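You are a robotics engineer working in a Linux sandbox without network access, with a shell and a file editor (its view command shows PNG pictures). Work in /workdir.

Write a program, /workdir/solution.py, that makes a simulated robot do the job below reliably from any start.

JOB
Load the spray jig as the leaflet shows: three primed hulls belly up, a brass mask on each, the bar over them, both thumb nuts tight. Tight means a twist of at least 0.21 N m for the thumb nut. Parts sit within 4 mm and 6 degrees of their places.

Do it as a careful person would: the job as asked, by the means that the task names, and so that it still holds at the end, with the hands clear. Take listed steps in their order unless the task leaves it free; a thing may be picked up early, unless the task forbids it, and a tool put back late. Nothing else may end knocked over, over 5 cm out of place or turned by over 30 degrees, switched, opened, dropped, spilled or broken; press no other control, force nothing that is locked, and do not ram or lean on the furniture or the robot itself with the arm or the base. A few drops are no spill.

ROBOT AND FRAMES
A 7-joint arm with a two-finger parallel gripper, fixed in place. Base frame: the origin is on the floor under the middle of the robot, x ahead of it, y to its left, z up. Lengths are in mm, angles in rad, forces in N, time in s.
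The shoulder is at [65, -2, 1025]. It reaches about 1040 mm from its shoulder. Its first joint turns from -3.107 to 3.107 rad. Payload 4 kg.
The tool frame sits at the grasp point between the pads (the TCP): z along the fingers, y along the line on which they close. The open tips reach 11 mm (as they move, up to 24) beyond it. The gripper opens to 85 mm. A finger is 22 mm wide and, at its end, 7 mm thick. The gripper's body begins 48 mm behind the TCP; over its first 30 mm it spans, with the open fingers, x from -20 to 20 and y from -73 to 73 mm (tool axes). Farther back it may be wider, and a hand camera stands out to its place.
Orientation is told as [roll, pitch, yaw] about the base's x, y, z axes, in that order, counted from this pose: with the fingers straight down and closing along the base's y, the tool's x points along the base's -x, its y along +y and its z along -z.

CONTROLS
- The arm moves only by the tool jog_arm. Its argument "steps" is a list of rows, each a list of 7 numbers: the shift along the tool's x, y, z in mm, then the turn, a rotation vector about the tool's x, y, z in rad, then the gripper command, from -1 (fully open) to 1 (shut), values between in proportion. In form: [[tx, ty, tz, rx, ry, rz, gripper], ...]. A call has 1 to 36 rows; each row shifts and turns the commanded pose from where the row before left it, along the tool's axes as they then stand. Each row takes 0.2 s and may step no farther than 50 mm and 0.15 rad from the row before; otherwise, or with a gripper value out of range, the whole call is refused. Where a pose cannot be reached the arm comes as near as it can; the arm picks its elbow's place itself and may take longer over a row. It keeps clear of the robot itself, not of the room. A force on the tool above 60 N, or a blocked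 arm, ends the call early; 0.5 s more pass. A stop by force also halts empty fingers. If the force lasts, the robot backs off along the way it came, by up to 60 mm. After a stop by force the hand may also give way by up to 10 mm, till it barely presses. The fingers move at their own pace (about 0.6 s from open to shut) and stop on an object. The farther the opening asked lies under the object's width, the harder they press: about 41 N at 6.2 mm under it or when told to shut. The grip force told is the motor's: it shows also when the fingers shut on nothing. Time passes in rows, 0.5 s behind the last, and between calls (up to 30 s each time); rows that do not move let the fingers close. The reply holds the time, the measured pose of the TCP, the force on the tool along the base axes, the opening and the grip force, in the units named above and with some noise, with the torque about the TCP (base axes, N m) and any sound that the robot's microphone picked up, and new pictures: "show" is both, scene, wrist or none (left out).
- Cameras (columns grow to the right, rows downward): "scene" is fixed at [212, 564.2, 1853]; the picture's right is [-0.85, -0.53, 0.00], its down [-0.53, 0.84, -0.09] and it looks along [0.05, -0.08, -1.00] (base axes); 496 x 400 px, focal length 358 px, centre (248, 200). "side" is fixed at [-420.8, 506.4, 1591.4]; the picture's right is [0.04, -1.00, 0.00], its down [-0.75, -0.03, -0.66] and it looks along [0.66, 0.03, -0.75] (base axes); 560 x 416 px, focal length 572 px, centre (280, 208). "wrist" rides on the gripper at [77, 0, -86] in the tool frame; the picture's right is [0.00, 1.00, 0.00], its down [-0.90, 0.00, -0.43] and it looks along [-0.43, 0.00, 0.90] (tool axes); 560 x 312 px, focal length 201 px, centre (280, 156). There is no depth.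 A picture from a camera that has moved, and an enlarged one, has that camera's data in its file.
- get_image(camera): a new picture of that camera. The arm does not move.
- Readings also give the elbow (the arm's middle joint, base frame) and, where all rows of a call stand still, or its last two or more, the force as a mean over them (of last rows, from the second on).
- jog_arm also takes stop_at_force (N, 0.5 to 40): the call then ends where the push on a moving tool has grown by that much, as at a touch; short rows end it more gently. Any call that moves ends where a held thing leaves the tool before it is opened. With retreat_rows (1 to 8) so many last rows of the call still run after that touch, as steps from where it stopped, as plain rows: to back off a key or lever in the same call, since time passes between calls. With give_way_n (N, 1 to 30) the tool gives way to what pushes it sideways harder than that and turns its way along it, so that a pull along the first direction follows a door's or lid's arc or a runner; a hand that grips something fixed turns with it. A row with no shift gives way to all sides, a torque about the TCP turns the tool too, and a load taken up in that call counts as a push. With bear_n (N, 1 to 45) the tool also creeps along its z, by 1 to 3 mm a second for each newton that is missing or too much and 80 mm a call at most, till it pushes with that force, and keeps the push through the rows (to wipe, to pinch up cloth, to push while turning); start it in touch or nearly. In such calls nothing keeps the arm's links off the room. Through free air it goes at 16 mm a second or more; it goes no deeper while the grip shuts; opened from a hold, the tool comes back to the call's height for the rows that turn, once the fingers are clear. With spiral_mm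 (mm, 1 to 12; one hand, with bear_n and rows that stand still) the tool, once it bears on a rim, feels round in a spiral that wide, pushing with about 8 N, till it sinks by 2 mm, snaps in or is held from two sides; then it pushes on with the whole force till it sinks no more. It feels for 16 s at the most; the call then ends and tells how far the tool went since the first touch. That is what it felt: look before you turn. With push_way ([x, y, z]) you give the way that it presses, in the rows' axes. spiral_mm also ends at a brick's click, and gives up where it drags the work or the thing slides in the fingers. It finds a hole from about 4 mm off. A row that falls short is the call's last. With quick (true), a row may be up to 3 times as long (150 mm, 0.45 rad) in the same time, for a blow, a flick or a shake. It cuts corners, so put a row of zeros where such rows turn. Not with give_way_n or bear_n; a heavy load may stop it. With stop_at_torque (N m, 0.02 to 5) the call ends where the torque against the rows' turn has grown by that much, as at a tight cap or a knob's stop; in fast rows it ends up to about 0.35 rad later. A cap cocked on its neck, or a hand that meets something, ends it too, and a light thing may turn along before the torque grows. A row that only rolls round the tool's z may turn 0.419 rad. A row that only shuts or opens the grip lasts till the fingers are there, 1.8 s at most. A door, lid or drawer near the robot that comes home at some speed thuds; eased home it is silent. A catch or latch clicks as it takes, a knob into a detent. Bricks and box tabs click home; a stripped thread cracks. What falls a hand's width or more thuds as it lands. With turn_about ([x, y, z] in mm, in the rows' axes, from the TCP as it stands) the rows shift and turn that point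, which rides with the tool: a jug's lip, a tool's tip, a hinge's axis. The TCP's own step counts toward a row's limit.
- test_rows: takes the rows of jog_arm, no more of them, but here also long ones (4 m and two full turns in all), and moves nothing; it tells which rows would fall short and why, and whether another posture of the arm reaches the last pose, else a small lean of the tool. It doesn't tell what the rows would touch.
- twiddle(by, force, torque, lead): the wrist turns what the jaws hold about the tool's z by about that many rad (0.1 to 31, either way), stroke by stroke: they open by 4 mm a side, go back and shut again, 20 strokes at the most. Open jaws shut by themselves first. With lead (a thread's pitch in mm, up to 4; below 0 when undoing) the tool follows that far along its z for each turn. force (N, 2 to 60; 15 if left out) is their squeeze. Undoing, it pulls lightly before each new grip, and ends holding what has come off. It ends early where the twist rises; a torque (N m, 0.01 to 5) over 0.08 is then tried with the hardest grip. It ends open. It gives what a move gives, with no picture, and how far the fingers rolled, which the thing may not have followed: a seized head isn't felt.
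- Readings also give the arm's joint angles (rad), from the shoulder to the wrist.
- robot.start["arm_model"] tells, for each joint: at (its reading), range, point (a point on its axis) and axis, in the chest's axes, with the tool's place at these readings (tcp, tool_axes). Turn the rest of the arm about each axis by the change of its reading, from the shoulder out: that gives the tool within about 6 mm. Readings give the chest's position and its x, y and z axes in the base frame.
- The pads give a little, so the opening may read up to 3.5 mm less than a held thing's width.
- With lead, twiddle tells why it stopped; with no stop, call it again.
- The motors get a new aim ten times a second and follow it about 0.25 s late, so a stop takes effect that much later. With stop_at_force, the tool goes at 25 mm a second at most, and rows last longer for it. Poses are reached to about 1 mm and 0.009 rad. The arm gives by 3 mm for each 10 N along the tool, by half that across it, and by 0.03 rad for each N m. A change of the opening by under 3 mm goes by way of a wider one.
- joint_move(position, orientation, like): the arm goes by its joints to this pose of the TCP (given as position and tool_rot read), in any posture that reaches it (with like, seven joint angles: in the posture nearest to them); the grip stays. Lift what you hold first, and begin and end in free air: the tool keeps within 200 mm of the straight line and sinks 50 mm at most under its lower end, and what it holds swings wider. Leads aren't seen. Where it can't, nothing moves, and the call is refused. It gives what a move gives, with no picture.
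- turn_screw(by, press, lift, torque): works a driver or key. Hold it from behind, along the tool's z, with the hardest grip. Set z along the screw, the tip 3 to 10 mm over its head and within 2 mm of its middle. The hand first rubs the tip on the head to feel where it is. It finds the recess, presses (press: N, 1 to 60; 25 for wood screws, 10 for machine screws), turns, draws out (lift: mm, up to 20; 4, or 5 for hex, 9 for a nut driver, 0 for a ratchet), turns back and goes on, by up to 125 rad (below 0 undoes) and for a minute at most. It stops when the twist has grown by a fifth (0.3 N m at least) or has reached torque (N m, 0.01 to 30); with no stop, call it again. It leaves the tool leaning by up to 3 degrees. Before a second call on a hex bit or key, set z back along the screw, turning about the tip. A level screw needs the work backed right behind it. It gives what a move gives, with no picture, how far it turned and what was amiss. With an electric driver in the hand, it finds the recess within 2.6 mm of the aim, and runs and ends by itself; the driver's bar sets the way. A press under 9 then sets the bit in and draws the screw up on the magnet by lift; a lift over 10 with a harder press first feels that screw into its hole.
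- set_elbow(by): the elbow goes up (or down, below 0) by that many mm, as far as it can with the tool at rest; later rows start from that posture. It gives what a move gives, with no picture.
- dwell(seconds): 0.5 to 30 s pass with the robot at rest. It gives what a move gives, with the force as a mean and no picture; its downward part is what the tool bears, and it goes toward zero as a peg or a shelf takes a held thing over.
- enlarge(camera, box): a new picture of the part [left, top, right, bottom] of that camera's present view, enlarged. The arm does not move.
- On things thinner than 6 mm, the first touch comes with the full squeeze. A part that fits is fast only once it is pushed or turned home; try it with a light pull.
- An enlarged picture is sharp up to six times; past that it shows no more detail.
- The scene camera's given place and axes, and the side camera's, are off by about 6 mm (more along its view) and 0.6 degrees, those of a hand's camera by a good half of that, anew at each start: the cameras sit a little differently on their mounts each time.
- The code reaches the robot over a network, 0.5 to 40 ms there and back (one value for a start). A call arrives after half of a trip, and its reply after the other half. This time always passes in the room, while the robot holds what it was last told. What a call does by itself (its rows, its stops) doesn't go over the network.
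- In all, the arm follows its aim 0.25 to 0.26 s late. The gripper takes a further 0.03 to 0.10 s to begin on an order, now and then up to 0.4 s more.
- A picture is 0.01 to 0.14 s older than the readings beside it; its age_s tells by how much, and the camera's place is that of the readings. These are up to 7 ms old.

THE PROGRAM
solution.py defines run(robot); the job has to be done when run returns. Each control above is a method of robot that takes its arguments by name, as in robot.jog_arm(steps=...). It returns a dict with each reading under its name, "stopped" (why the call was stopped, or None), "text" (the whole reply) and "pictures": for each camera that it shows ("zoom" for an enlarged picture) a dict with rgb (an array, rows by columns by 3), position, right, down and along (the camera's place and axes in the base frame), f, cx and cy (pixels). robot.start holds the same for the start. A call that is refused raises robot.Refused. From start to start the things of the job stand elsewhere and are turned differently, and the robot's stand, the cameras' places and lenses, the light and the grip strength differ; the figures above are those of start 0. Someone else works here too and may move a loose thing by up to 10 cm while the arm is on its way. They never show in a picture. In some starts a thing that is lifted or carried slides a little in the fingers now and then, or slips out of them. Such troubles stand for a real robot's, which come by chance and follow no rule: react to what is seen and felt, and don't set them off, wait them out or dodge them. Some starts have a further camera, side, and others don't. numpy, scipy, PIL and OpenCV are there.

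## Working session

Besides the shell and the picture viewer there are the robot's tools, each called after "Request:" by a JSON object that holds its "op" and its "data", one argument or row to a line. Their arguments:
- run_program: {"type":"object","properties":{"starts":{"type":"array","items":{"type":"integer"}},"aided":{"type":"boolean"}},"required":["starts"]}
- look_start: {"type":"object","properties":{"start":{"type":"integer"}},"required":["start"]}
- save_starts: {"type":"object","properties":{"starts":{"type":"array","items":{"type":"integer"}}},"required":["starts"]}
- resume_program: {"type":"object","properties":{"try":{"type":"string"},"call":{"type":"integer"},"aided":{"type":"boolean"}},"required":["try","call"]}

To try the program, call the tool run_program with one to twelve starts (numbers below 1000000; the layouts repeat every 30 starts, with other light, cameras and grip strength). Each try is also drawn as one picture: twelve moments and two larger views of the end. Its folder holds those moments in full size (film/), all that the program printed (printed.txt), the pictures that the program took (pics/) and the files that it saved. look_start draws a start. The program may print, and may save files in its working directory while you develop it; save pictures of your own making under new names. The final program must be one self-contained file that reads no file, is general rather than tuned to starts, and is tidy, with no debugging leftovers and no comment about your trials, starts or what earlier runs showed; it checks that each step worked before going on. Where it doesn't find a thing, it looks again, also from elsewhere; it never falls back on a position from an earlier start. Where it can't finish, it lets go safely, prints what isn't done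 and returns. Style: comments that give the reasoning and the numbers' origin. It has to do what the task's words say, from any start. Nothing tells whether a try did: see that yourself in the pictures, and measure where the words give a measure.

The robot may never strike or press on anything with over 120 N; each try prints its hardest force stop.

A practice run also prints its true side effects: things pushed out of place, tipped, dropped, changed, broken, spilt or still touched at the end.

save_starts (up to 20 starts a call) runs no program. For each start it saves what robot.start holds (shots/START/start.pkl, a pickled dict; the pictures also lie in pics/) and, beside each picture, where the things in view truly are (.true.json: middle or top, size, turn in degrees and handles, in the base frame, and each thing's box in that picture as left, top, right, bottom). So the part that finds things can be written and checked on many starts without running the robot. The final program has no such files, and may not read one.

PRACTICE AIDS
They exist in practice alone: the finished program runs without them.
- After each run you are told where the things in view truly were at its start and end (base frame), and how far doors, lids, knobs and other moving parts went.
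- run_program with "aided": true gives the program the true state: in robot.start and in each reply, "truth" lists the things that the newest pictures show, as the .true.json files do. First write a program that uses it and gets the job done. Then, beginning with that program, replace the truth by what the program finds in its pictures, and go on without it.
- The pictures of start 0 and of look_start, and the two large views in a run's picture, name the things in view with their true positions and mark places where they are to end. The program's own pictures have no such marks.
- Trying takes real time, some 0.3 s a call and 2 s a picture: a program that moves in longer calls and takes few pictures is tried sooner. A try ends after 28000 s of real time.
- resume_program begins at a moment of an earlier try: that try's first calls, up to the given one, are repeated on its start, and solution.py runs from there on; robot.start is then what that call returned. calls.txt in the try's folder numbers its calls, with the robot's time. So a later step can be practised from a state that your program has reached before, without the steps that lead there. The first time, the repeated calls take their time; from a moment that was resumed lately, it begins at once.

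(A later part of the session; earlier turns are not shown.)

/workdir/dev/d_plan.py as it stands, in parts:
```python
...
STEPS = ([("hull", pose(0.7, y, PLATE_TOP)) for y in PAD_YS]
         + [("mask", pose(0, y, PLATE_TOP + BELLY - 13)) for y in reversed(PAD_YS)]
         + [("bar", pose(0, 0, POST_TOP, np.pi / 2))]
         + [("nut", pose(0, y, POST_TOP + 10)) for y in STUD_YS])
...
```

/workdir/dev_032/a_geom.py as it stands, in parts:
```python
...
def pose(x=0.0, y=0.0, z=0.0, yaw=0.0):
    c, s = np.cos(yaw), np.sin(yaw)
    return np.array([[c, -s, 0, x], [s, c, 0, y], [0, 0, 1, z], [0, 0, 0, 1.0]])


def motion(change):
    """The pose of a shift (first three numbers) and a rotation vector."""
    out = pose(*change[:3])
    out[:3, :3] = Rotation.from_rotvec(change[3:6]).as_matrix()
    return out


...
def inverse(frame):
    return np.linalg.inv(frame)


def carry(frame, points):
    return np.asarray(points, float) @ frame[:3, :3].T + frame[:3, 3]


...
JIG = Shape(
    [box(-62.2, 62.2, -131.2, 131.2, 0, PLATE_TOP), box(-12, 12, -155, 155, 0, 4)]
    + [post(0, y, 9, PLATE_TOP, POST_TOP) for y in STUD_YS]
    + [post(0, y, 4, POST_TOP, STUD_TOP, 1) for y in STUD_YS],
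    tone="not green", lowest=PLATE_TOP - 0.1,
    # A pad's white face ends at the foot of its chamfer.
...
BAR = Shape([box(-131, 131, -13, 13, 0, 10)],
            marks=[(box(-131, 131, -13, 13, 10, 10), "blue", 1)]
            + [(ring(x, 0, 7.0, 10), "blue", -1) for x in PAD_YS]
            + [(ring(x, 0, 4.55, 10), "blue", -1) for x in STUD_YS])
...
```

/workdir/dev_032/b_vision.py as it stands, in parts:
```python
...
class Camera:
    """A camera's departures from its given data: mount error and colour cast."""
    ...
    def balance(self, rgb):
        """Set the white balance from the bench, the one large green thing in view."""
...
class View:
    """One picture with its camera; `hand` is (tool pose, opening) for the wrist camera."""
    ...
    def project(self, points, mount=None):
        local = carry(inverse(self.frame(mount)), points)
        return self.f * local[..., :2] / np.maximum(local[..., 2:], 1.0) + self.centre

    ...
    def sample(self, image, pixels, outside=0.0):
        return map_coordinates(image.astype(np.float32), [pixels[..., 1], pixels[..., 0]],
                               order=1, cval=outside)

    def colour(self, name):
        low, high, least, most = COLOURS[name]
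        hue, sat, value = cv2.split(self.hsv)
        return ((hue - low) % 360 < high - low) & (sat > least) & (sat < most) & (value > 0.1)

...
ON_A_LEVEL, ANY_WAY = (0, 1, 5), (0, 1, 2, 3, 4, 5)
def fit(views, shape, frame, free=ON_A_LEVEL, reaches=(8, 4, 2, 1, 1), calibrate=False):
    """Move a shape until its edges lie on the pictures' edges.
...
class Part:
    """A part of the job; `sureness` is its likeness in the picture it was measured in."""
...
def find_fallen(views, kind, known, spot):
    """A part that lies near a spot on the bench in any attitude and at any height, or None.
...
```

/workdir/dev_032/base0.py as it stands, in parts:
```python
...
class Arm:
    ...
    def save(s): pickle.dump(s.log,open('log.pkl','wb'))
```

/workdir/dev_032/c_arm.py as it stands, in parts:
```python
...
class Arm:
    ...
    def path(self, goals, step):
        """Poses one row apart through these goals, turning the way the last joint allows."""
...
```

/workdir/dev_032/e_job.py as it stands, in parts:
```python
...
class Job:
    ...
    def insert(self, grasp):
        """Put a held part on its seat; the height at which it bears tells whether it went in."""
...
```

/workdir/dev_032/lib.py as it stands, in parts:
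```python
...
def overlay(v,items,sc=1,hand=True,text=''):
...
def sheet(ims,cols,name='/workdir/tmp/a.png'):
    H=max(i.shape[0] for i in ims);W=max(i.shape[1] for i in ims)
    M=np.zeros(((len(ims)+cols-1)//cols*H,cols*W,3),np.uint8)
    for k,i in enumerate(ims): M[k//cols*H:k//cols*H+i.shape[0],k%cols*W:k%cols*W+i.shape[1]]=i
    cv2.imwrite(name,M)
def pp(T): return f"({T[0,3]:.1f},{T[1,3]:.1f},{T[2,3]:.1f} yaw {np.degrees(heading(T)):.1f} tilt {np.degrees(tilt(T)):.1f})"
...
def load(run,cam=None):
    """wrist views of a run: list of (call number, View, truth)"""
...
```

```bash
cd /workdir; sed -n 1190,1640p solution.py
```

```text
            view = View(picture, self.wrist, (self.arm.pose, self.arm.width))
            found = spot_jig(view, USUAL_BENCH_HEIGHT)
            if found:
                self.jig = fit([view], JIG, found[1], reaches=(12, 6, 3, 2))[0]
                if spot_leaflet(view, self.jig)[0] > 0.5:
                    return view
        raise Stuck("the hand's camera did not find the jig and its leaflet")

    def calibrate(self):
        """Find the jig, the bench's height and the wrist camera's mount, each to a fraction of a mm."""
        self.arm.open_to(FULL_OPENING)
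        overview = self.overview()
        # Seen from three sides, a shift of the camera can't pass for a shift of the jig.
        views = []
        for place in ((0, -60, 85, -1.7), (-25, 0, 125, 0), (0, 60, 85, 1.7), (-30, 0, 80, 0)):
            self.go(self.over_jig(*place))
            views.append(self.look(carry(self.jig, JIG.solids[0])))
        self.jig = fit(views, JIG, self.jig, ON_A_LEVEL, (10, 5, 2.5, 1), calibrate=True)[0]
        # Nor can pictures tell a low bench from a high camera, so the middle pad is touched.
        self.jig = raised(self.jig, self.touch(carry(self.jig, [0, 0, PAD_TOP]), 25))
        self.jig, agreement = fit(views, JIG, self.jig, ON_A_LEVEL, (4, 2, 1, 1, 1), calibrate=True)
        if agreement < 0.7:
            raise Stuck("the jig's outline does not match its pictures")
        leaflet = spot_leaflet(overview, self.jig)[1]
        self.bench = Bench(self.arm, self.jig, leaflet)
        self.take_stock(overview)

    def take_stock(self, view):
        """Bring the list of loose parts and the map of bare bench up to date from a wide view."""
        bench = self.bench
        view.hide([carry(bench.leaflet, LEAFLET.solids[0])] + [s for part in bench.fitted for s in part.solids()])
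        bench.bare |= bench.plan.draw(view, view.colour("bench")) > 0.9
        bench.loose = [part for part in bench.loose if not is_gone(view, part)]
        for new in find_parts(view, bench.plan):
            rivals = [part for part in bench.loose if part.overlaps(new)]
            if all(new.sureness > part.sureness - 0.1 for part in rivals):
                if rivals and rivals[0].frame[:3, 0] @ new.frame[:3, 0] < 0:  # keep a hull's nose
                    new.frame = new.frame @ pose(yaw=np.pi)
                bench.loose = [part for part in bench.loose if part not in rivals] + [new]

    def face(self, point, distance, turn=0.0, lean=0.2):
        """Bring the camera to bear on a point. Returns whether a way to do so was found."""
        self.arm.open_to(FULL_OPENING)
        hands = self.bench.viewpoints(point, distance, turn, lean)
        return any(self.try_travel(hand) for hand in itertools.islice(hands, 3))

    def glance(self, point, turn=0.0):
        if self.face(point, WIDE_VIEW, turn):
            self.take_stock(self.look())

    def search(self, kind, near, fell_there):
        """Find a part that may have tipped over or come down on other things. Returns whether it did."""
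        bench = self.bench
        known = bench.loose + bench.fitted
        spots = [near] if fell_there else []
        if self.face(near, WIDE_VIEW):
            view = self.look()
            view.hide([carry(bench.leaflet, LEAFLET.solids[0])])
            spots = spot_stray(view, kind, known, bench.plan, near) + spots
        for spot in spots:
            # Three views some 40 degrees apart give its height and its attitude.
            reach = SHAPES[kind].size[0] / 2 + 25
            views = [self.look(spot + box(-reach, reach, -reach, reach, 0, 60), 0)
                     for turn, lean in ((-1.0, 0.6), (0, 0), (1.0, 0.6))
                     if self.face(spot + [0, 0, 20], 230, turn, lean)]
            part = find_fallen(views, kind, known, spot) if len(views) > 1 else None
            if part:
                # The fit scatters by up to 1.5 mm in height and 0.12 rad in tilt.
                x, y, z = part.frame[:3, 3]
                on_bench = z < spot[2] + 2.5
                if tilt(part.frame) < 0.15 and (on_bench or kind == "nut"):
                    part.frame = pose(x, y, spot[2] if on_bench else z, heading(part.frame))
                part.sureness = 1.0
                bench.loose.append(part)
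                return True
        return False

    def survey(self, turn=0.0):
        """Look over the bench until every part that is still needed has been seen."""
        needed = Counter(kind for kind, _ in STEPS[len(self.bench.fitted):])
        for x, y in SURVEY:
            self.glance(carry(self.jig, [x, y, 0]), turn=turn * np.sign(y))
            if y > 0 and not needed - Counter(part.kind for part in self.bench.loose):
                return

    def close_up(self, part, frame, margin=12.0):
        """An enlarged picture of a part at a pose, without the parts that it would blend into."""
        view = self.look(carry(frame, part.shape.corners), margin)
        view.hide([solid for other in self.bench.loose + self.bench.fitted
                   if other is not part and other.shape.tone == part.shape.tone for solid in other.solids()])
        return view

    def measure(self, part):
        """Measure a loose part from close above. Returns whether it is still about there."""
        view = self.look(carry(part.frame, part.shape.corners), 18)
        is_round = part.kind == "nut" and abs(part.frame[2, 2]) > 0.97
        frame, agreement = fit([view], part.shape, part.frame, (0, 1) if is_round else ON_A_LEVEL, (10, 5, 2.5, 1, 1))
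        if part.kind == "hull" and not part.is_tipped() and nose_evidence(view, frame) < 0:
            frame, agreement = fit([view], HULL, frame @ pose(yaw=np.pi), reaches=(2, 1, 1))
        if likeness(view, part.kind, frame, agreement, shown=0.25) < 0.5:  # a finger may hide one end
            return False
        part.frame, part.sureness = frame, 1.0
        return True

    def see_held(self, grasp):
        """Measure how a part lies in the fingers."""
        part, expected = grasp.part, self.arm.pose @ grasp.held
        view = self.close_up(part, expected)
        x, y, z = self.arm.pose[:3, :3].T
        ways = np.array([[*x, 0, 0, 0], [*y, 0, 0, 0], [*z, 0, 0, 0], [0, 0, 0, *y], [0, 0, 0, *expected[:3, 2]]]).T
        slid, slid_agreement = fit([view], part.shape, expected, ways, (6, 3, 1.5, 1, 1))
        frame, agreement = fit([view], part.shape, expected, ON_A_LEVEL, (4, 2, 1, 1))
        if slid_agreement > agreement + 0.2:
            frame, agreement = slid, slid_agreement
        if agreement < 0.5:
            raise Trouble(f"the {part.kind} does not lie in the fingers as it should")
        if part.kind == "nut":
            frame = frame @ pose(yaw=heading(expected) - heading(frame))
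        grasp.held = inverse(self.arm.pose) @ frame

    # ------------------------------------------------------------ moving

    def run_path(self, path, **options):
        stopped = self.arm.follow(path, **options)
        if stopped:
            raise Trouble(stopped)

    def go(self, goal, step=35.0):
        self.run_path(self.arm.path([goal], step))

    def try_travel(self, goal):
        """Go to a pose by the first route that is clear and in reach. Returns whether there was one."""
        for goals in self.bench.routes(goal, self.arm.width, self.grasp):
            path = self.arm.path(goals, 25.0 if self.grasp else 35.0)
            if self.arm.can_follow(path):
                self.run_path(path)
                return True
        return False

    def travel(self, goal):
        if not self.try_travel(goal):
            raise Trouble("there is no clear way for the hand")

    def right_wrist(self):
        """A strong lean can flip the wrist, which upsets the reckoning of its roll; flip it back up high."""
        arm = self.arm
        if arm.joints[5] < 0:
            lookout = self.lookout(arm.bearing(arm.pose))
            arm.move(pose(*(lookout - arm.pose)[:3, 3]) @ arm.pose)
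            arm.unfold_to(lookout)

    def touch(self, point, doubt=8.0):
        """Feel with the shut fingertips how far a surface lies above the point where it should be."""
        arm = self.arm
        hand = hand_pose(point, hand_angles(arm.pose)[0]) @ pose(z=-tip_reach(0))
        arm.open_to(0)
        self.go(raised(hand, doubt + 4), 12)
        arm.move(raised(hand, -doubt), 2, stop_at_force=3)
        height = arm.pose[2, 3] - hand[2, 3] + 0.5  # the arm gives by so much under the touch
        self.go(raised(hand, 55), 12)
        arm.open_to(FULL_OPENING)
        return height

    # ------------------------------------------------------------ handling

    def hover(self, part, hand, opening):
        """Bring the hand over a pose at a part. Returns the part's shift, or None if it is far."""
        before, above = part.frame, raised(hand, TRAVEL)
        # Wide open, the fingers hide less of the part.
        wide = self.bench.room(self.bench.obstacles(part), above, FULL_OPENING) > 15
        self.arm.open_to(FULL_OPENING if wide else opening)
        self.travel(above)
        if not self.measure(part):
            self.trace_lost(part, before, not self.bench.is_on_bench(part))
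            return None
        if apart(before, part.frame) > 8 or abs(wrap(heading(part.frame) - heading(before))) > 0.1:
            return None
        self.arm.open_to(opening)
        return part.frame @ inverse(before)

    def drag(self, part, hand, shift):
        """Slide a part along the bench; under 6 N the fingertips hold it better than the bench does."""
        arm = self.arm
        moved = self.hover(part, hand, 0)
        if moved is not None:
            self.go(raised(moved @ hand, 10), 10)
            arm.move(raised(moved @ hand, -5), 2, stop_at_force=3)
            arm.move(pose(*shift) @ arm.pose, 6, bear_n=6, push_way=arm.downward())
            arm.rise(TRAVEL)
            self.trace_lost(part, pose(*shift) @ part.frame, False)

    def approach(self, kind, seat):
        """Bring the hand over a part that is to be moved next. Returns the grasp, freshly measured."""
        bench, surveys = self.bench, 0
        for _ in range(12):
            self.right_wrist()
            parts = [part for part in bench.loose if part.kind == kind]
            # A part that has fallen comes first, as it may block the seat.
            parts = [part for part in parts if not bench.is_on_bench(part)] or parts
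            grasp = bench.choose(parts, seat)
            drag = None if grasp else next(filter(None, map(bench.drag, filter(bench.is_on_bench, parts))), None)
            if grasp:
                shift = self.hover(grasp.part, grasp.hand, grasp.opening)
                if shift is not None:
                    grasp.hand = shift @ grasp.hand
                    return grasp
            elif drag:
                self.drag(*drag)
            elif surveys < 2:
                self.survey(turn=0.7 * surveys)
                surveys += 1
            elif parts or not any(self.search(kind, carry(self.jig, [x, y, 0]), False) for x, y in SURVEY):
                break
        raise Stuck(f"the {kind} is out of the hand's reach" if parts else f"no further {kind} was found")

    def take(self, grasp):
        arm, part = self.arm, grasp.part
        for height in (12, 0):
            if arm.move(raised(grasp.hand, height), 5, stop_at_force=6):
                self.bench.bumps.append(grasp.hand)
                raise Trouble(f"the fingers met something beside the {part.kind}")
        arm.open_to(0)
        if abs(arm.width - grasp.width) > 4:
            raise Trouble(f"the fingers shut to {arm.width:.0f} mm, which is not the {part.kind}")
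        grasp.taken = True
        if part.is_level():
            # Closing may have shifted and turned the part, but it still stands on the same level.
            closed = arm.pose @ grasp.held
            grasp.held = inverse(arm.pose) @ pose(*closed[:2, 3], part.frame[2, 3], heading(closed))
            self.see_held(grasp)
        self.grasp = grasp

    def align(self, grasp, place):
        """Steer a held part to a pose in free air, until its corners are within 0.6 mm sideways."""
        corners = grasp.part.shape.corners
        for _ in range(4):
            self.arm.move(place @ inverse(grasp.held), 3, stop_at_force=4)
            if np.abs(carry(self.arm.pose @ grasp.held, corners) - carry(place, corners))[:, :2].max() < 0.6:
                break

    def lower(self, grasp, place, entry=None):
        """Carry a held part to a place and bring it down till it bears.

        With `entry`, the height at which it can first meet its seat, it is measured
        in the fingers and aimed just above that.
        """
        arm, part = self.arm, grasp.part

        def at_travel_height(frame):
            foot = carry(frame, part.shape.corners)[:, 2].min()
            return raised(frame, max(self.jig[2, 3] + TRAVEL - foot, 10)) @ inverse(grasp.held)

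        self.go(at_travel_height(arm.pose @ grasp.held), 10)
        self.travel(at_travel_height(place))
        self.go(raised(place, (entry or 5) + 12) @ inverse(grasp.held), 10)
        if entry:
            self.see_held(grasp)
            self.align(grasp, raised(place, entry + 3))
        arm.move(raised(place, -8) @ inverse(grasp.held), 2, stop_at_force=4)
        if not self.is_holding():
            raise Trouble(f"the {part.kind} left the fingers")

    def is_holding(self):
        """The pads give by up to 3.5 mm; shut on nothing, they read under 0.5 mm."""
        return self.grasp is not None and self.arm.width > max(self.grasp.width - 4, 0.7)

    def insert(self, grasp):
        """Put a held part on its seat; the height at which it bears tells whether it went in."""
        arm, kind = self.arm, grasp.part.kind

        def height():
            return (arm.pose @ grasp.held)[2, 3] - grasp.place[2, 3]

        for _ in range(2):
            self.lower(grasp, grasp.place, ENTRY[kind])
            if height() <= 2:
                return
            arm.feel_round()
            if height() <= 2:  # the spiral may have carried it along its seat
                arm.move(raised(grasp.place, height() + 1) @ inverse(grasp.held), 1, stop_at_force=8)
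                return
        raise Trouble(f"the {kind} does not go onto its seat")

    def has_caught(self):
        """Whether a held nut withstands a light pull; a free one comes up by 4 mm or more."""
        level = self.arm.pose[2, 3]
        self.arm.rise(6, 1, stop_at_force=9)
        return self.arm.pose[2, 3] - level < 1.5

    def start_thread(self, grasp):
        """Press a nut on its stud and give it a long first turn."""
        arm, axis = self.arm, pose(*grasp.place[:3, 3])
        if apart(grasp.part.frame, axis) < 3 and self.has_caught():  # left there by an earlier attempt
            return
        for _ in range(3):
            self.lower(grasp, grasp.place, ENTRY["nut"])
            turns = np.arange(0, min(arm.joints[6] + 2.6, 4.6), 0.14)
            arm.follow([axis @ pose(yaw=-turn) @ inverse(axis) @ arm.pose for turn in turns], bear_n=4)
            if self.has_caught():
                return
        raise Trouble("the nut does not catch on its stud")

    def screw_on(self, grasp):
        self.start_thread(grasp)
        self.grasp = None
        # About 7 mm of a 1.25 mm thread are left, and a call turns some 16 rad.
        for _ in range(5):
            if self.arm.note(self.robot.twiddle(by=20, force=15, torque=0.3, lead=1.25))["stopped"]:
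                break
        if not any(self.tighten(grasp.place) > TIGHT for _ in range(3)):
            raise Trouble(f"a nut does not hold {TIGHT} N m")

    def tighten(self, place):
        """Turn a nut on with the full squeeze. Returns the twist that it held.

        The torque reading scatters by 0.1 N m while the fingers grip, so twiddle may
        stop too soon; here only means of eight readings count. The turn ends at 0.38 N m,
        four times their scatter above what is asked. A weak grip slips over the knob's
        corners at about 0.3 N m instead, and is given two of its ten sides to get there.
        """
        arm, width = self.arm, GRIPS["nut"][0]
        arm.open_to(width + 10)
        arm.roll(arm.joints[6] - 0.7)  # the last joint runs down while tightening
        self.go(hand_pose(carry(place, [0, 0, 4 + tip_reach(width)]), hand_angles(arm.pose)[0]), 3)
        arm.open_to(0)
        if abs(arm.width - width) > 4:
            raise Trouble("the nut is not on its stud")
        torques, most = [], 0.0
        while most < 0.38 and len(torques) < 65:
            torques.append(arm.roll(0.02)["torque"][2])
            most = max(most, sum(torques[-8:]) / 8)
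        return most

    def let_go(self, grasp):
        self.grasp = None
        self.arm.open_to(min(max(self.arm.width, grasp.width) + 8, FULL_OPENING))
        if grasp.part.is_tipped():
            self.arm.move(self.arm.pose @ pose(z=-DRAW_BACK), 4, stop_at_force=6)
        self.arm.rise(TRAVEL, 10)

    def put_down(self, grasp, place):
        part = grasp.part
        self.lower(grasp, place)
        self.let_go(grasp)
        if part.is_tipped() or tilt(place) > 0.01:  # it may have settled in any way
            self.trace_lost(part, place, True)
        else:
            part.frame = place

    def trace_lost(self, part, last_seen, fell):
        """Look for a part that is no longer where it was known to be."""
        spot = np.r_[carry(last_seen, part.shape.middle)[:2], self.jig[2, 3]]
        if part in self.bench.loose:
            self.bench.loose.remove(part)
        self.right_wrist()
        if not (fell and self.search(part.kind, spot, True)):
            self.glance(spot)

    def confirm(self, part, seat):
        """Look at, and touch, a part that was left on its seat."""
        view = self.look(carry(seat, part.shape.corners))
        frame = fit([view], part.shape, seat, ON_A_LEVEL, (4, 2, 1, 1))[0]
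        turn = 0.0 if part.kind == "nut" else wrap(heading(frame) - heading(seat))
        # These limits are inside the job's 4 mm and 6 degrees by as much as the measuring may err.
        if (is_gone(view, Part(part.kind, seat)) or apart(frame, seat) > 3 or abs(turn) > np.radians(4.5)
                or abs(self.touch(carry(seat, TOPS[part.kind]))) > 2):
            raise Trouble(f"the {part.kind} does not sit on its seat")
        part.frame = frame

    def recover(self, grasp):
        """After a mishap, put back what is still held, or look where it has got to."""
        part = grasp.part
        if self.is_holding():
            self.put_down(grasp, part.frame)
        else:
            last_seen = self.arm.pose @ grasp.held
            self.let_go(grasp)
            self.trace_lost(part, last_seen, grasp.taken or not self.bench.is_on_bench(part))

    def next_seat(self):
        fitted = self.bench.fitted
        kind, seat = STEPS[len(fitted)]
        seat = self.jig @ seat
        if kind == "mask":
            # It has less play between the tracks (0.7 mm) than the hull has on its pad.
            hull = min(fitted, key=lambda part: apart(part.frame, seat))
            change = change_between(seat, hull.frame)
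            seat = seat @ pose(y=change[1], yaw=change[5])
        return kind, seat

    def load_next(self):
        """Do the next of the leaflet's steps."""
        kind, seat = self.next_seat()
        grasp, reason = None, "it was only moved about"
        for _ in range(14):
            try:
                if grasp:
                    self.recover(grasp)
                    grasp = None
                grasp = self.approach(kind, seat)
                self.take(grasp)
                if not grasp.final:
                    self.put_down(grasp, grasp.place)
                    grasp = None
                    continue
                if kind == "nut":
                    self.screw_on(grasp)
                else:
                    self.insert(grasp)
                self.let_go(grasp)
                self.confirm(grasp.part, grasp.place)
                self.bench.loose.remove(grasp.part)
                self.bench.fitted.append(grasp.part)
                return
            except Trouble as trouble:
                reason = trouble
                if not grasp:
                    self.withdraw()
        raise Stuck(f"the {kind} could not be brought to its seat ({reason})")

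    def withdraw(self):
        """Set down whatever is held, and take the hand well clear."""
        arm = self.arm
        if self.grasp:
            arm.rise(-2 * TRAVEL, 5, stop_at_force=4)
            self.let_go(self.grasp)
        if self.bench:
            self.travel(self.over_jig(-80, 0, 220))


def run(robot):
    job = Job(robot)
    try:
        job.find_jig()
        job.calibrate()
        job.survey()
        while len(job.bench.fitted) < len(STEPS):
            job.load_next()
        print("The jig is loaded and both nuts are tight.")
    except (Trouble, Stuck, robot.Refused) as reason:
        left = Counter(kind for kind, _ in STEPS[len(job.bench.fitted) if job.bench else 0:])
        print(f"Not done: {reason}. Still to fit: {dict(left)}.")
    try:
        job.withdraw()
    except (Trouble, robot.Refused) as reason:
        print(f"The hand could not withdraw: {reason}.")
```

```bash
cd /workdir; python3 - <<'E'
from PIL import Image, ImageDraw
import os
d='runs/033_start70/pics/'
names=['281_zoom','290_zoom','295_wrist','305_wrist','309_wrist','313_zoom','317_wrist','322_wrist','326_wrist']
W,H=560,330
im=Image.new('RGB',(W*3,H*3))
for i,n in enumerate(names):
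    p=Image.open(d+n+'.png').convert('RGB'); p.thumbnail((W,H))
    ImageDraw.Draw(p).text((4,4),n,fill=(255,0,255))
    im.paste(p,(W*(i%3),H*(i//3)))
im.save('tmp/s70.png')
E
```

```text
(no output)
```

View /workdir/tmp/s70.png

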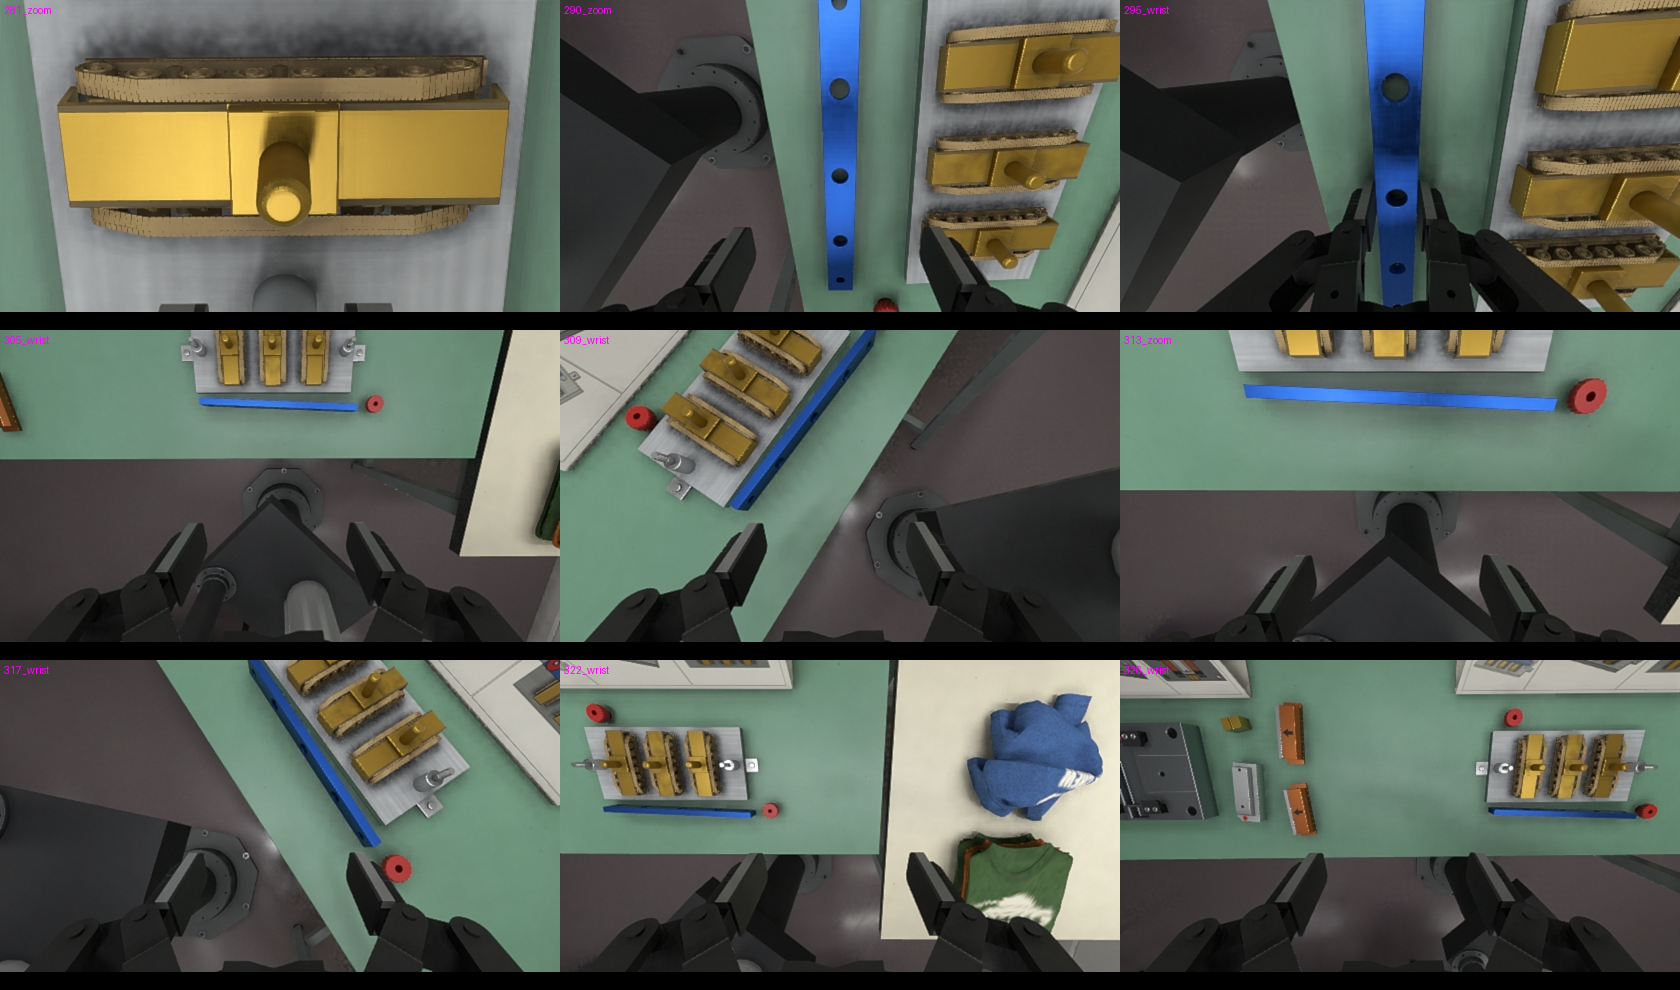

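```bash
cd /workdir; cat dev/y_drop.py; echo ------; cat dev/z_dev.py; echo -----; cat dev/build.sh; echo ----; cat runs/033_start70/pics/313_zoom.json; echo; sed -n 236,254p runs/033_start70/calls.txt | tr '\n' ';'; ls tmp | head -80 | tr '\n' ' '; nproc
```

```text
# ======== development: drop parts on purpose
import zlib
_run_path = Job.run_path
DROP = {'rng': None, 'n': Counter()}
def run_path(self, path, **options):
    if DROP['rng'] is None: DROP['rng'] = np.random.default_rng(zlib.crc32(str(self.robot.start['position']).encode()) + SEED)
    g, rng = self.grasp, DROP['rng']
    if g and g.final and DROP['n'][g.part.kind] < LIMIT[g.part.kind]:
        far = apart(path[0], path[-1]) > 20
        down = path[-1][2, 3] < path[0][2, 3] - 3 and not far
        if far and rng.random() < 0.6 or down and rng.random() < 0.7:
            DROP['n'][g.part.kind] += 1
            k = max(2, int(len(path) * (rng.uniform(0.4, 1.0) if far else rng.uniform(0, 1))))
            rows = self.arm.rows(path[:k + 1])[:35]
            rows[-1][6] = float(1 - 2 * (GRIPS[g.part.kind][0] + 8) / 85)
            self.arm.jog(rows + [[0, 0, 0, 0, 0, 0, rows[-1][6]]]); self.arm.open_to(0)
            dbg('DROP', g.part.kind, pp(inverse(self.jig) @ self.arm.pose @ g.held))
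            raise Trouble('dropped')
    return _run_path(self, path, **options)
Job.run_path = run_path
SEED = 5
LIMIT = {'hull': 1, 'mask': 2, 'bar': 1, 'nut': 2}
------


# ======== development logging
import pickle, time, traceback
def pp(T): return f"({T[0,3]:.1f},{T[1,3]:.1f},{T[2,3]:.1f} yaw {np.degrees(heading(T)):.1f} tilt {np.degrees(tilt(T)):.1f})"
LOG = {'truth': None, 'r': None}
def dbg(*a): open('dbg.txt', 'a').write(f"[{len(LOG['r'].calls)}] " + ' '.join(map(str, a)) + '\n')
def fmt(c): return '(%.1f %.1f %.1f | %.0f %.0f %.0f)' % (*c[:3], *(np.array(c[3:]) * 1000))
def err(kind, T):
    ts = [t for t in (LOG['truth'] or []) if t['name'].endswith(kind)]
    if not ts: return '?'
    t = min(ts, key=lambda t: np.linalg.norm(T[:2, 3] - t['centre'][:2]))
    return '%.0f/%.0f' % (np.linalg.norm(T[:2, 3] - t['centre'][:2]), np.degrees(wrap(heading(T) - np.radians(t['yaw']))) if kind != 'nut' else 0)
def off(kind, T):
    ts = [t for t in (LOG['truth'] or []) if t['name'].endswith(kind)]
    if not ts: return '?'
    c = carry(T, [0, 0, SHAPES[kind].size[2] / 2])
    t = min(ts, key=lambda t: np.linalg.norm(c - t['centre']))
    d = T[:3, :3].T @ (t['centre'] - c)
    return '(%.1f %.1f %.1f yaw %.0f tilt %s)' % (*d, np.degrees(wrap(np.radians(t['yaw']) - heading(T), np.pi)) if kind != 'nut' else t['yaw'], t.get('tilt'))
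class Logged:
    def __init__(s, r): s._r = r; s.start = r.start; s.Refused = r.Refused; s.calls = []
    def __getattr__(s, name):
        def call(**k):
            try: out = getattr(s._r, name)(**k)
            except s.Refused as e:
                s.calls.append((name, k, ('refused', str(e)))); raise
            if out.get('truth'): LOG['truth'] = out['truth']
            rec = dict(out); rec['pictures'] = {n: {a: b for a, b in p.items() if a != 'rgb'} for n, p in out.get('pictures', {}).items()}
            s.calls.append((name, k, rec)); return out
        return call
_run = run
def run(robot):
    r = LOG['r'] = Logged(robot); t = time.process_time()
    try: _run(r)
    except Exception: print(traceback.format_exc()[-900:])
    finally:
        pickle.dump((robot.start, r.calls), open('log.pkl', 'wb')); pickle.dump(LOG.get('held'), open('held.pkl', 'wb')); print('cpu', round(time.process_time() - t))
-----
cd /workdir
if [ "$1" = final ]; then cat dev/a_geom.py dev/b_vision.py dev/c_arm.py dev/d_plan.py dev/e_job.py > solution.py
else cat dev/a_geom.py dev/b_vision.py dev/c_arm.py dev/d_plan.py dev/e_job.py $1 dev/z_dev.py > solution.py; fi
python3 -c "import ast;ast.parse(open('solution.py').read())"
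----
{"position": [299.0, 329.7, 986.1], "right": [0.7103, -0.7039, -0.0059], "down": [-0.6324, -0.6417, 0.4338], "along": [-0.3091, -0.3045, -0.901], "f": 234.9, "cx": 281.8, "cy": 182.3, "age_s": 0.034}
236 429.5 s jog_arm;237 430.8 s jog_arm;238 432.2 s jog_arm;239 434.8 s jog_arm;240 435.7 s jog_arm;241 438.4 s jog_arm;242 438.5 s enlarge;243 439.6 s jog_arm;244 441.6 s jog_arm;245 443.9 s jog_arm;246 446.1 s jog_arm;247 447.4 s jog_arm;248 449.2 s jog_arm;249 449.4 s test_rows;250 451.4 s jog_arm;251 451.4 s enlarge;252 452.7 s jog_arm;253 456.5 s jog_arm;254 458.2 s jog_arm;a.png b.png c.py cases.pkl col.py d_plan_pull.py dev_sol.py f.py fe.py ff.py fp.py fposes.pkl fq.py ft.py grid.py hi.py j1.pkl j1.py j2.pkl j2.py j3.py jigs.pkl leaf.py leaf2.py leaf3.py lg.py m0.png m1.png mont.py ov.py p0.txt p1.txt p19.py p2.txt pl.py post.py reach.py s70.png sj.py sub.py sum.sh t1.py tab.py tr.py v.py x1.py 2
```

```bash
cd /workdir; cat tmp/ff.py | head -60; echo ----; cat tmp/cases.pkl | wc -c; cat tmp/fe.py | head -50; grep -l "DROP bar" runs/*/dbg.txt | while read f; do echo $f; grep -A4 "DROP bar" $f | cut -c1-200; done
```

```text
import sys; sys.path.insert(0,'dev')
from lib import *
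def cases(runs):
    for run in runs:
        try: H=pickle.load(open(f'runs/{run}/held.pkl','rb'))
        except FileNotFoundError: continue
        if not H: continue
        cam=Camera(); L=load(run,cam)
        for h in H:
            if len(h)<6: continue
            n,cnt,kind,spot,mount,known=h
            if cnt<2: continue
            vs=[l for l in L if l[0]<=n][-cnt:]
            cam.mount=mount
            yield run,n,kind,spot,[Part(k,f) for k,f in known],[v for _,v,_ in vs],vs[-1][2]
if __name__=='__main__':
    ims=[]
    for run,n,kind,spot,known,views,tr in cases(['029_start16','029_start17','029_start13']):
        if (run,n) in (('029_start16',55),('029_start17',56),('029_start13',477)):
            ims+=[overlay(v,[],0.8,False,f'{run} {n}') for v in views]
    sheet(ims,3)
----
179703722
import sys; sys.path.insert(0,'tmp')
from ft import *
sel=[0,13,15,16,19,20,22,23,25,26,27,28,29,34,35,36,49,52,66,69,70,71,72,73]+list(range(74,114))
part=int(sys.argv[1]); sel=sel[part::2] if len(sys.argv)<3 else list(map(int,sys.argv[2:]))
for k in sel:
    run,n,kind,spot,known,views,tr=case(k); t0=time.time()
    p=find_fallen(views,kind,known,spot)
    if p is None: print(k,kind,'NONE',flush=True); continue
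    t=min([t for t in tr if t['name'].endswith(kind)],key=lambda t:np.linalg.norm(np.array(t['centre'])-p.middle()))
    e=np.linalg.norm(np.array(t['centre'])-p.middle()); tl=np.degrees(tilt(p.frame)); dt=abs(tl-t['tilt'])
    if kind=='bar': dt=min(dt,abs(180-tl-t['tilt']))
    print(k,kind,f"s{p.sureness:.2f} e{e:.1f} t{tl:.0f}/{t['tilt']}", '**' if e>3 or dt>8 else '',f'{time.time()-t0:.0f}s',flush=True)
runs/023_start2/dbg.txt
[396] DROP bar (0.0,0.9,74.1 yaw 90.0 tilt 0.1)
[396] TROUBLE dropped 0.0 (-0.6,-0.2,100.4 yaw -89.9 tilt 179.8)
[414] search bar 3 [-1. -2.  0.] ('(-18.9,7.7,31.2 yaw 89.7 tilt 8.3)', np.float64(0.73), '(3.3 0.1 0.9 yaw 0 tilt 9)')
[414] plan bar D518 lean 0.1/-0.0 cost 3.2 False
[418] measure bar 1/-0 0.98 
runs/023_start25/dbg.txt
[482] DROP bar (-39.7,-22.3,74.6 yaw 89.1 tilt 0.1)
[482] TROUBLE dropped 0.0 (-40.1,-22.1,100.6 yaw 89.2 tilt 179.9)
[500] search bar 3 [-18. -22.   0.] ('(-87.6,-31.3,-0.1 yaw -92.3 tilt 0.4)', np.float64(1.0), '(-0.0 -1.2 0.1 yaw 0 tilt 180)')
[504] stock n2/0 b2/180 n1/0
[508] stock n1/0 n2/0 b2/180
runs/029_start10/dbg.txt
[371] DROP bar (-48.1,-4.4,75.2 yaw 88.5 tilt 0.1)
[371] TROUBLE dropped 0.2 (-48.8,-4.8,101.6 yaw 88.3 tilt 179.8)
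[389] search bar 3 [-20. -18.   0.] ('(-94.5,-5.3,-0.0 yaw 85.9 tilt 0.3)', np.float64(1.0), '(0.3 1.0 -0.1 yaw 0 tilt 180)')
[389] plan bar D399 lean 0.0/0.0 cost 2.6 True
[393] measure bar 1/180 0.95 
runs/029_start13/dbg.txt
[357] DROP bar (-20.8,-4.3,75.2 yaw 87.4 tilt 0.1)
[357] TROUBLE dropped 0.0 (-20.8,-4.6,101.2 yaw 87.3 tilt 179.7)
[375] search bar 3 [-1. -2.  0.] ('(-31.5,-4.7,29.5 yaw 88.1 tilt 0.8)', np.float64(1.0), '(0.5 0.5 0.5 yaw -0 tilt 0)')
[375] plan bar D506 lean 0.0/0.0 cost 3.8 False
[379] measure bar 1/-180 1.0 
runs/029_start20/dbg.txt
[492] DROP bar (0.3,0.1,67.8 yaw -90.0 tilt 0.3)
[492] TROUBLE dropped 0.1 (-0.1,-0.1,93.4 yaw -89.9 tilt 179.8)
[510] search bar 3 [-0. -0.  0.] None
[522] search bar 3 [0. 0. 0.] None
[526] stock n1/0 n1/0
runs/029_start25/dbg.txt
[384] DROP bar (-38.1,-22.5,75.0 yaw 89.3 tilt 0.4)
[384] TROUBLE dropped 0.1 (-38.9,-22.1,101.3 yaw 89.2 tilt 179.9)
[402] search bar 3 [-28. -35.   0.] ('(-100.3,-34.1,-0.6 yaw 94.1 tilt 0.7)', np.float64(1.0), '(0.1 1.3 0.6 yaw -0 tilt 180)')
[402] plan bar D459 lean 0.0/0.0 cost 0.9 True
[406] measure bar 1/0 0.97 
runs/031_start13/dbg.txt
[437] DROP bar (-25.1,-4.7,75.6 yaw 86.5 tilt 0.4)
[437] TROUBLE dropped 0.1 (-25.0,-3.4,101.8 yaw 86.3 tilt 179.5)
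[455] search bar 3 [-2. -2.  0.] ('(-45.3,-6.9,28.2 yaw -94.3 tilt 7.1)', np.float64(1.0), '(-0.4 -1.0 0.1 yaw 0 tilt 7)')
[455] plan bar D492 lean 0.1/0.0 left 0.0 w26.0 cost 2.2 False
[459] measure bar 2/-0 1.0 
runs/031_start17/dbg.txt
[349] DROP bar (-20.7,-3.9,75.0 yaw 89.4 tilt 0.4)
[349] TROUBLE dropped 0.0 (-21.6,-4.3,101.7 yaw 89.5 tilt 179.5)
[367] search bar 3 [-0. -2.  0.] ('(-39.3,-5.8,28.4 yaw -91.2 tilt 6.7)', np.float64(0.94), '(0.1 -0.9 0.6 yaw 0 tilt 7)')
[371] stock b2/-0 n4/0 n0/0
[375] stock b2/-0 n0/0 n0/0
runs/031_start20/dbg.txt
[369] DROP bar (-0.7,0.0,68.1 yaw 89.7 tilt 0.2)
[369] TROUBLE dropped 0.1 (-1.1,0.1,94.2 yaw -90.3 tilt 179.7)
[387] search bar 3 [1. 0. 0.] ('(0.3,-0.2,33.1 yaw 89.7 tilt 1.3)', np.float64(0.94), '(-0.4 -0.4 -0.1 yaw 0 tilt 0)')
[387] plan bar D488 lean 0.0/0.0 left 0.0 w26.0 cost 1.9 False
[391] measure bar 1/-0 0.93 
runs/031_start26/dbg.txt
[398] DROP bar (0.0,0.8,68.3 yaw -90.0 tilt 0.2)
[398] TROUBLE dropped 0.0 (0.2,1.4,95.1 yaw 90.0 tilt 179.8)
[416] search bar 3 [ 1. -1.  0.] ('(0.9,-0.4,32.7 yaw 89.9 tilt 1.4)', np.float64(0.91), '(0.0 0.3 0.3 yaw 0 tilt 0)')
[416] plan bar D544 lean 0.0/0.0 left 0.0 w26.0 cost 1.9 False
[420] measure bar 0/0 0.95 
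runs/031_start6/dbg.txt
[382] DROP bar (-11.0,-1.6,75.4 yaw -105.6 tilt 0.3)
[382] TROUBLE dropped 0.0 (-10.3,-1.8,101.9 yaw 74.6 tilt 179.4)
[400] search bar 3 [-36. -41.   0.] ('(-84.2,-7.8,-0.4 yaw -91.4 tilt 0.6)', np.float64(0.98), '(0.5 -0.3 0.3 yaw 0 tilt 0)')
[400] DRAG bar D504 lean 0.0 [  1. -25.  -0.]
[404] measure bar 1/180 1.0 
```

```bash
cd /workdir; cat dev/lib.py; cat tmp/ft.py; grep -n "LOG\." dev/e_job.py; grep -n "tone=\|\.tone\b\|shape.marks\|SHAPES\[" dev/[a-e]_*.py | cut -c1-170
```

```text
exec(open('/workdir/dev/a_geom.py').read()+open('/workdir/dev/b_vision.py').read())
import pickle,json,glob,sys,time
def overlay(v,items,sc=1,hand=True,text=''):
    im=cv2.resize(np.clip(v.rgb[...,::-1],0,255).astype(np.uint8),None,fx=sc,fy=sc,interpolation=cv2.INTER_CUBIC if sc>=1 else cv2.INTER_AREA)
    def poly(P,c):
        h=cv2.convexHull(np.clip((v.project(P)+.5)*sc-.5,-1e4,1e4).astype(np.float32)); cv2.polylines(im,[(h*16).astype(np.int32)],True,c,1,cv2.LINE_AA,4)
    for sh,T in items:
        for P in list(sh.solids)+[m[0] for m in sh.marks]: poly(carry(T,P),(255,0,255))
    if hand and v.hand is not None:
        for P in hand_solids(v.hand[1]): poly(carry(v.hand[0],P),(255,255,0))
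    cv2.putText(im,text,(3,14),0,0.5,(0,255,255),1)
    return im
def sheet(ims,cols,name='/workdir/tmp/a.png'):
    H=max(i.shape[0] for i in ims);W=max(i.shape[1] for i in ims)
    M=np.zeros(((len(ims)+cols-1)//cols*H,cols*W,3),np.uint8)
    for k,i in enumerate(ims): M[k//cols*H:k//cols*H+i.shape[0],k%cols*W:k%cols*W+i.shape[1]]=i
    cv2.imwrite(name,M)
def pp(T): return f"({T[0,3]:.1f},{T[1,3]:.1f},{T[2,3]:.1f} yaw {np.degrees(heading(T)):.1f} tilt {np.degrees(tilt(T)):.1f})"
exec(open('/workdir/dev/c_arm.py').read()+open('/workdir/dev/d_plan.py').read())
def load(run,cam=None):
    """wrist views of a run: list of (call number, View, truth)"""
    d=f'/workdir/runs/{run}'; start,calls=pickle.load(open(d+'/log.pkl','rb')); cam=cam or Camera(); out=[]; last=start
    files=sorted(glob.glob(d+'/pics/*_wrist.png')+glob.glob(d+'/pics/*_zoom.png'),key=lambda f:int(f.split('/')[-1].split('_')[0]))[1:]
    k=0
    for i,(name,args,r) in enumerate(calls):
        if isinstance(r,tuple): continue
        if 'position' in r and 'tool_rot' in r: last=r
        for n,p in r['pictures'].items():
            if n not in('wrist','zoom'): continue
            if k>=len(files): break
            p=dict(p,rgb=cv2.imread(files[k])[...,::-1].copy()); k+=1
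            if args.get('camera')!='wrist': continue
            if not out and not hasattr(cam,'set'): cam.balance(p['rgb'])
            T=pose(*last['position']); T[:3,:3]=Rotation.from_euler('xyz',last['tool_rot']).as_matrix()*[-1,1,-1]
            out.append((i+1,View(p,cam,(T,last['width'])),r.get('truth')))
    return out
import sys; sys.path.insert(0,'tmp')
from ff import *
import os
if not os.path.exists('tmp/cases.pkl'):
    runs=sorted(os.path.basename(d) for d in glob.glob('runs/02[2-9]_*')+glob.glob('runs/03*'))
    out=[]
    for run,n,kind,spot,known,views,tr in cases(runs):
        if not tr: continue
        vs=[]
        for v in views:
            vs.append((dict(rgb=np.round(v.rgb/v.camera.gains).astype(np.uint8),position=v.given[:3,3],right=v.given[:3,0],down=v.given[:3,1],along=v.given[:3,2],f=v.f,cx=v.centre[0]+.5,cy=v.centre[1]+.5),v.hand))
        out.append((run,n,kind,spot,[(p.kind,p.frame) for p in known],vs,views[0].camera.mount.copy(),views[0].camera.gains,tr))
    pickle.dump(out,open('tmp/cases.pkl','wb'))
C=pickle.load(open('tmp/cases.pkl','rb'))
def case(k):
    run,n,kind,spot,known,vs,mount,gains,tr=C[k]; cam=Camera(); cam.mount=mount; cam.gains=gains
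    return run,n,kind,spot,[Part(a,f) for a,f in known],[View(p,cam,h) for p,h in vs],tr
if __name__=='__main__':
    print(len(C)); print(C[0][-1][0])
    for k,c in enumerate(C):
        ts=[t for t in c[-1] if t['name'].endswith(c[2])]
        t=min(ts,key=lambda t:np.linalg.norm(np.array(t['centre'][:2])-c[3][:2])) if ts else {}
        print(k,c[0][:3]+c[0][9:],c[1],c[2],t.get('tilt'),end=' | ')
163:            LOG.setdefault("held", []).append((len(LOG["r"].calls), len(views), kind, spot, self.wrist.mount.copy(), [(p.kind, p.frame) for p in known]))
dev/a_geom.py:128:    def __init__(self, solids, tone=None, lowest=-1.0, marks=()):
dev/a_geom.py:129:        self.solids, self.tone, self.lowest, self.marks = solids, tone, lowest, marks
dev/a_geom.py:155:    tone="not green", lowest=PLATE_TOP - 0.1,
dev/a_geom.py:164:             tone="warm", marks=[(box(-46.6, 46.2, -13.2, 13.2, 0, 0), "light", -1)])
dev/a_geom.py:168:              post(0, 0, 5.8, 20, 43.3, 2)], tone="warm")
dev/a_geom.py:176:NUT = Shape([post(0, 0, 8.8, 0, 7.5), post(0, 0, 13.9, 7.5, 18, 0.5)], tone="red",
dev/b_vision.py:121:    if shape.tone:
dev/b_vision.py:127:            edges.append((points[keep], normals[keep], shape.tone, 1))
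dev/b_vision.py:129:    for corners, tone, sign in shape.marks:
dev/b_vision.py:146:    profile = np.mean([map_coordinates(view.tone(tone), (line + k * across).T[::-1], order=1,
dev/b_vision.py:259:    light = plan.draw(view, np.log(view.tone("light")), PAD_TOP)
dev/b_vision.py:300:    length, width, _ = SHAPES[kind].size
dev/b_vision.py:313:    shape = SHAPES[kind]
dev/b_vision.py:334:        self.shape = SHAPES[kind]
dev/b_vision.py:394:    patch = cv2.GaussianBlur(patch, (0, 0), SHAPES[kind].size[0] / 4 / plan.cell)
dev/b_vision.py:407:    shape, random, count = SHAPES[kind], np.random.default_rng(0), 400
dev/b_vision.py:438:                other.shape.tone == shape.tone and np.linalg.norm(part.middle() - other.middle()) < 8
dev/b_vision.py:461:            hole, around = (view.sample(view.tone("light"), view.project(carry(frame, points)), np.nan)
dev/e_job.py:159:            reach = SHAPES[kind].size[0] / 2 + 25
dev/e_job.py:189:                   if other is not part and other.shape.tone == part.shape.tone for solid in other.solids()])
```

```bash
cd /workdir; cat > tmp/c70.py <<'E'
import sys; sys.path.insert(0,'dev')
from lib import *
D='runs/033_start70/pics/'
LENS=pose(77,0,-86); LENS[:3,:3]=Rotation.from_matrix(np.array([[0,1,0],[-.9,0,-.43],[-.43,0,.9]]).T).as_matrix()
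def pic(n):
    p=json.load(open(D+n+'.json')); p['rgb']=cv2.imread(D+n+'.png')[...,::-1].copy(); return p
cam=Camera(); cam.balance(pic('004_wrist')['rgb'])
def view(n,w=85):
    p=pic(n); v=View(p,cam); return View(p,cam,(v.given@inverse(LENS),w))
jig=pose(353.2,396.3,740,np.radians(45))
jig,ag=fit([view(n) for n in('007_zoom','009_zoom','012_zoom','014_zoom')],JIG,jig,ON_A_LEVEL,(6,4,2,1,1,1),calibrate=True)
known=[Part(k,jig@s) for k,s in STEPS[:6]]+[Part('nut',pose(341,525,740)),Part('nut',pose(418,216,740))]
views=[view(n) for n in('309_wrist','313_zoom','317_wrist')]
true=pose(302,331,753,np.radians(-47))@motion([0,0,0,np.pi/2,0,0])@pose(z=-5)
if __name__=='__main__':
    print(pp(jig),ag,cam.mount)
    for v in views:
        for name,P in (('top',[0,13,5]),('faceA',[33,0,10]),('faceB',[33,0,0])):
            print(name,np.round([v.sample(v.rgb[...,c],v.project(carry(true,[P])))[0] for c in range(3)]),np.round([v.sample(v.hsv[...,c],v.project(carry(true,[P])))[0] for c in range(3)],2),end=' ')
        print()
    ims=[]
    for v in views:
        r,g,b=cv2.split(v.rgb); t=(b-g)/(r+g+b+20)
        ims+=[overlay(v,[(BAR,true)],1),np.repeat(np.clip(128+t*500,0,255).astype(np.uint8)[...,None],3,2),np.repeat((v.colour('bar')*255).astype(np.uint8)[...,None],3,2)]
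    sheet(ims,3)
    p=find_fallen(views,'bar',known,np.array([302,331,740.])); print(p and (pp(p.frame),p.sureness))
E
python3 tmp/c70.py
```

```text
(353.8,395.7,740.0 yaw 45.1 tilt 0.0) 0.9602900552486188 [ 1.87347904e+00 -1.00644178e+00 -6.61662626e-01  4.77118244e-03
  1.44374086e-03  2.34760947e-03]
top [ 34.  77. 156.] [219.16   0.78   0.61] faceA [20. 43. 63.] [208.85   0.68   0.25] faceB [ 35.  77. 157.] [219.38   0.78   0.61] 
top [ 48. 106. 214.] [218.95   0.77   0.84] faceA [ 59.  89. 138.] [216.45   0.56   0.54] faceB [ 43.  73. 123.] [217.02   0.63   0.49] 
top [ 36.  80. 164.] [219.26   0.78   0.64] faceA [24. 47. 67.] [208.31   0.65   0.26] faceB [ 38.  84. 174.] [219.72   0.78   0.68] 
('(308.7,337.1,751.1 yaw -47.1 tilt 67.7)', np.float64(0.6603984160845054))
```

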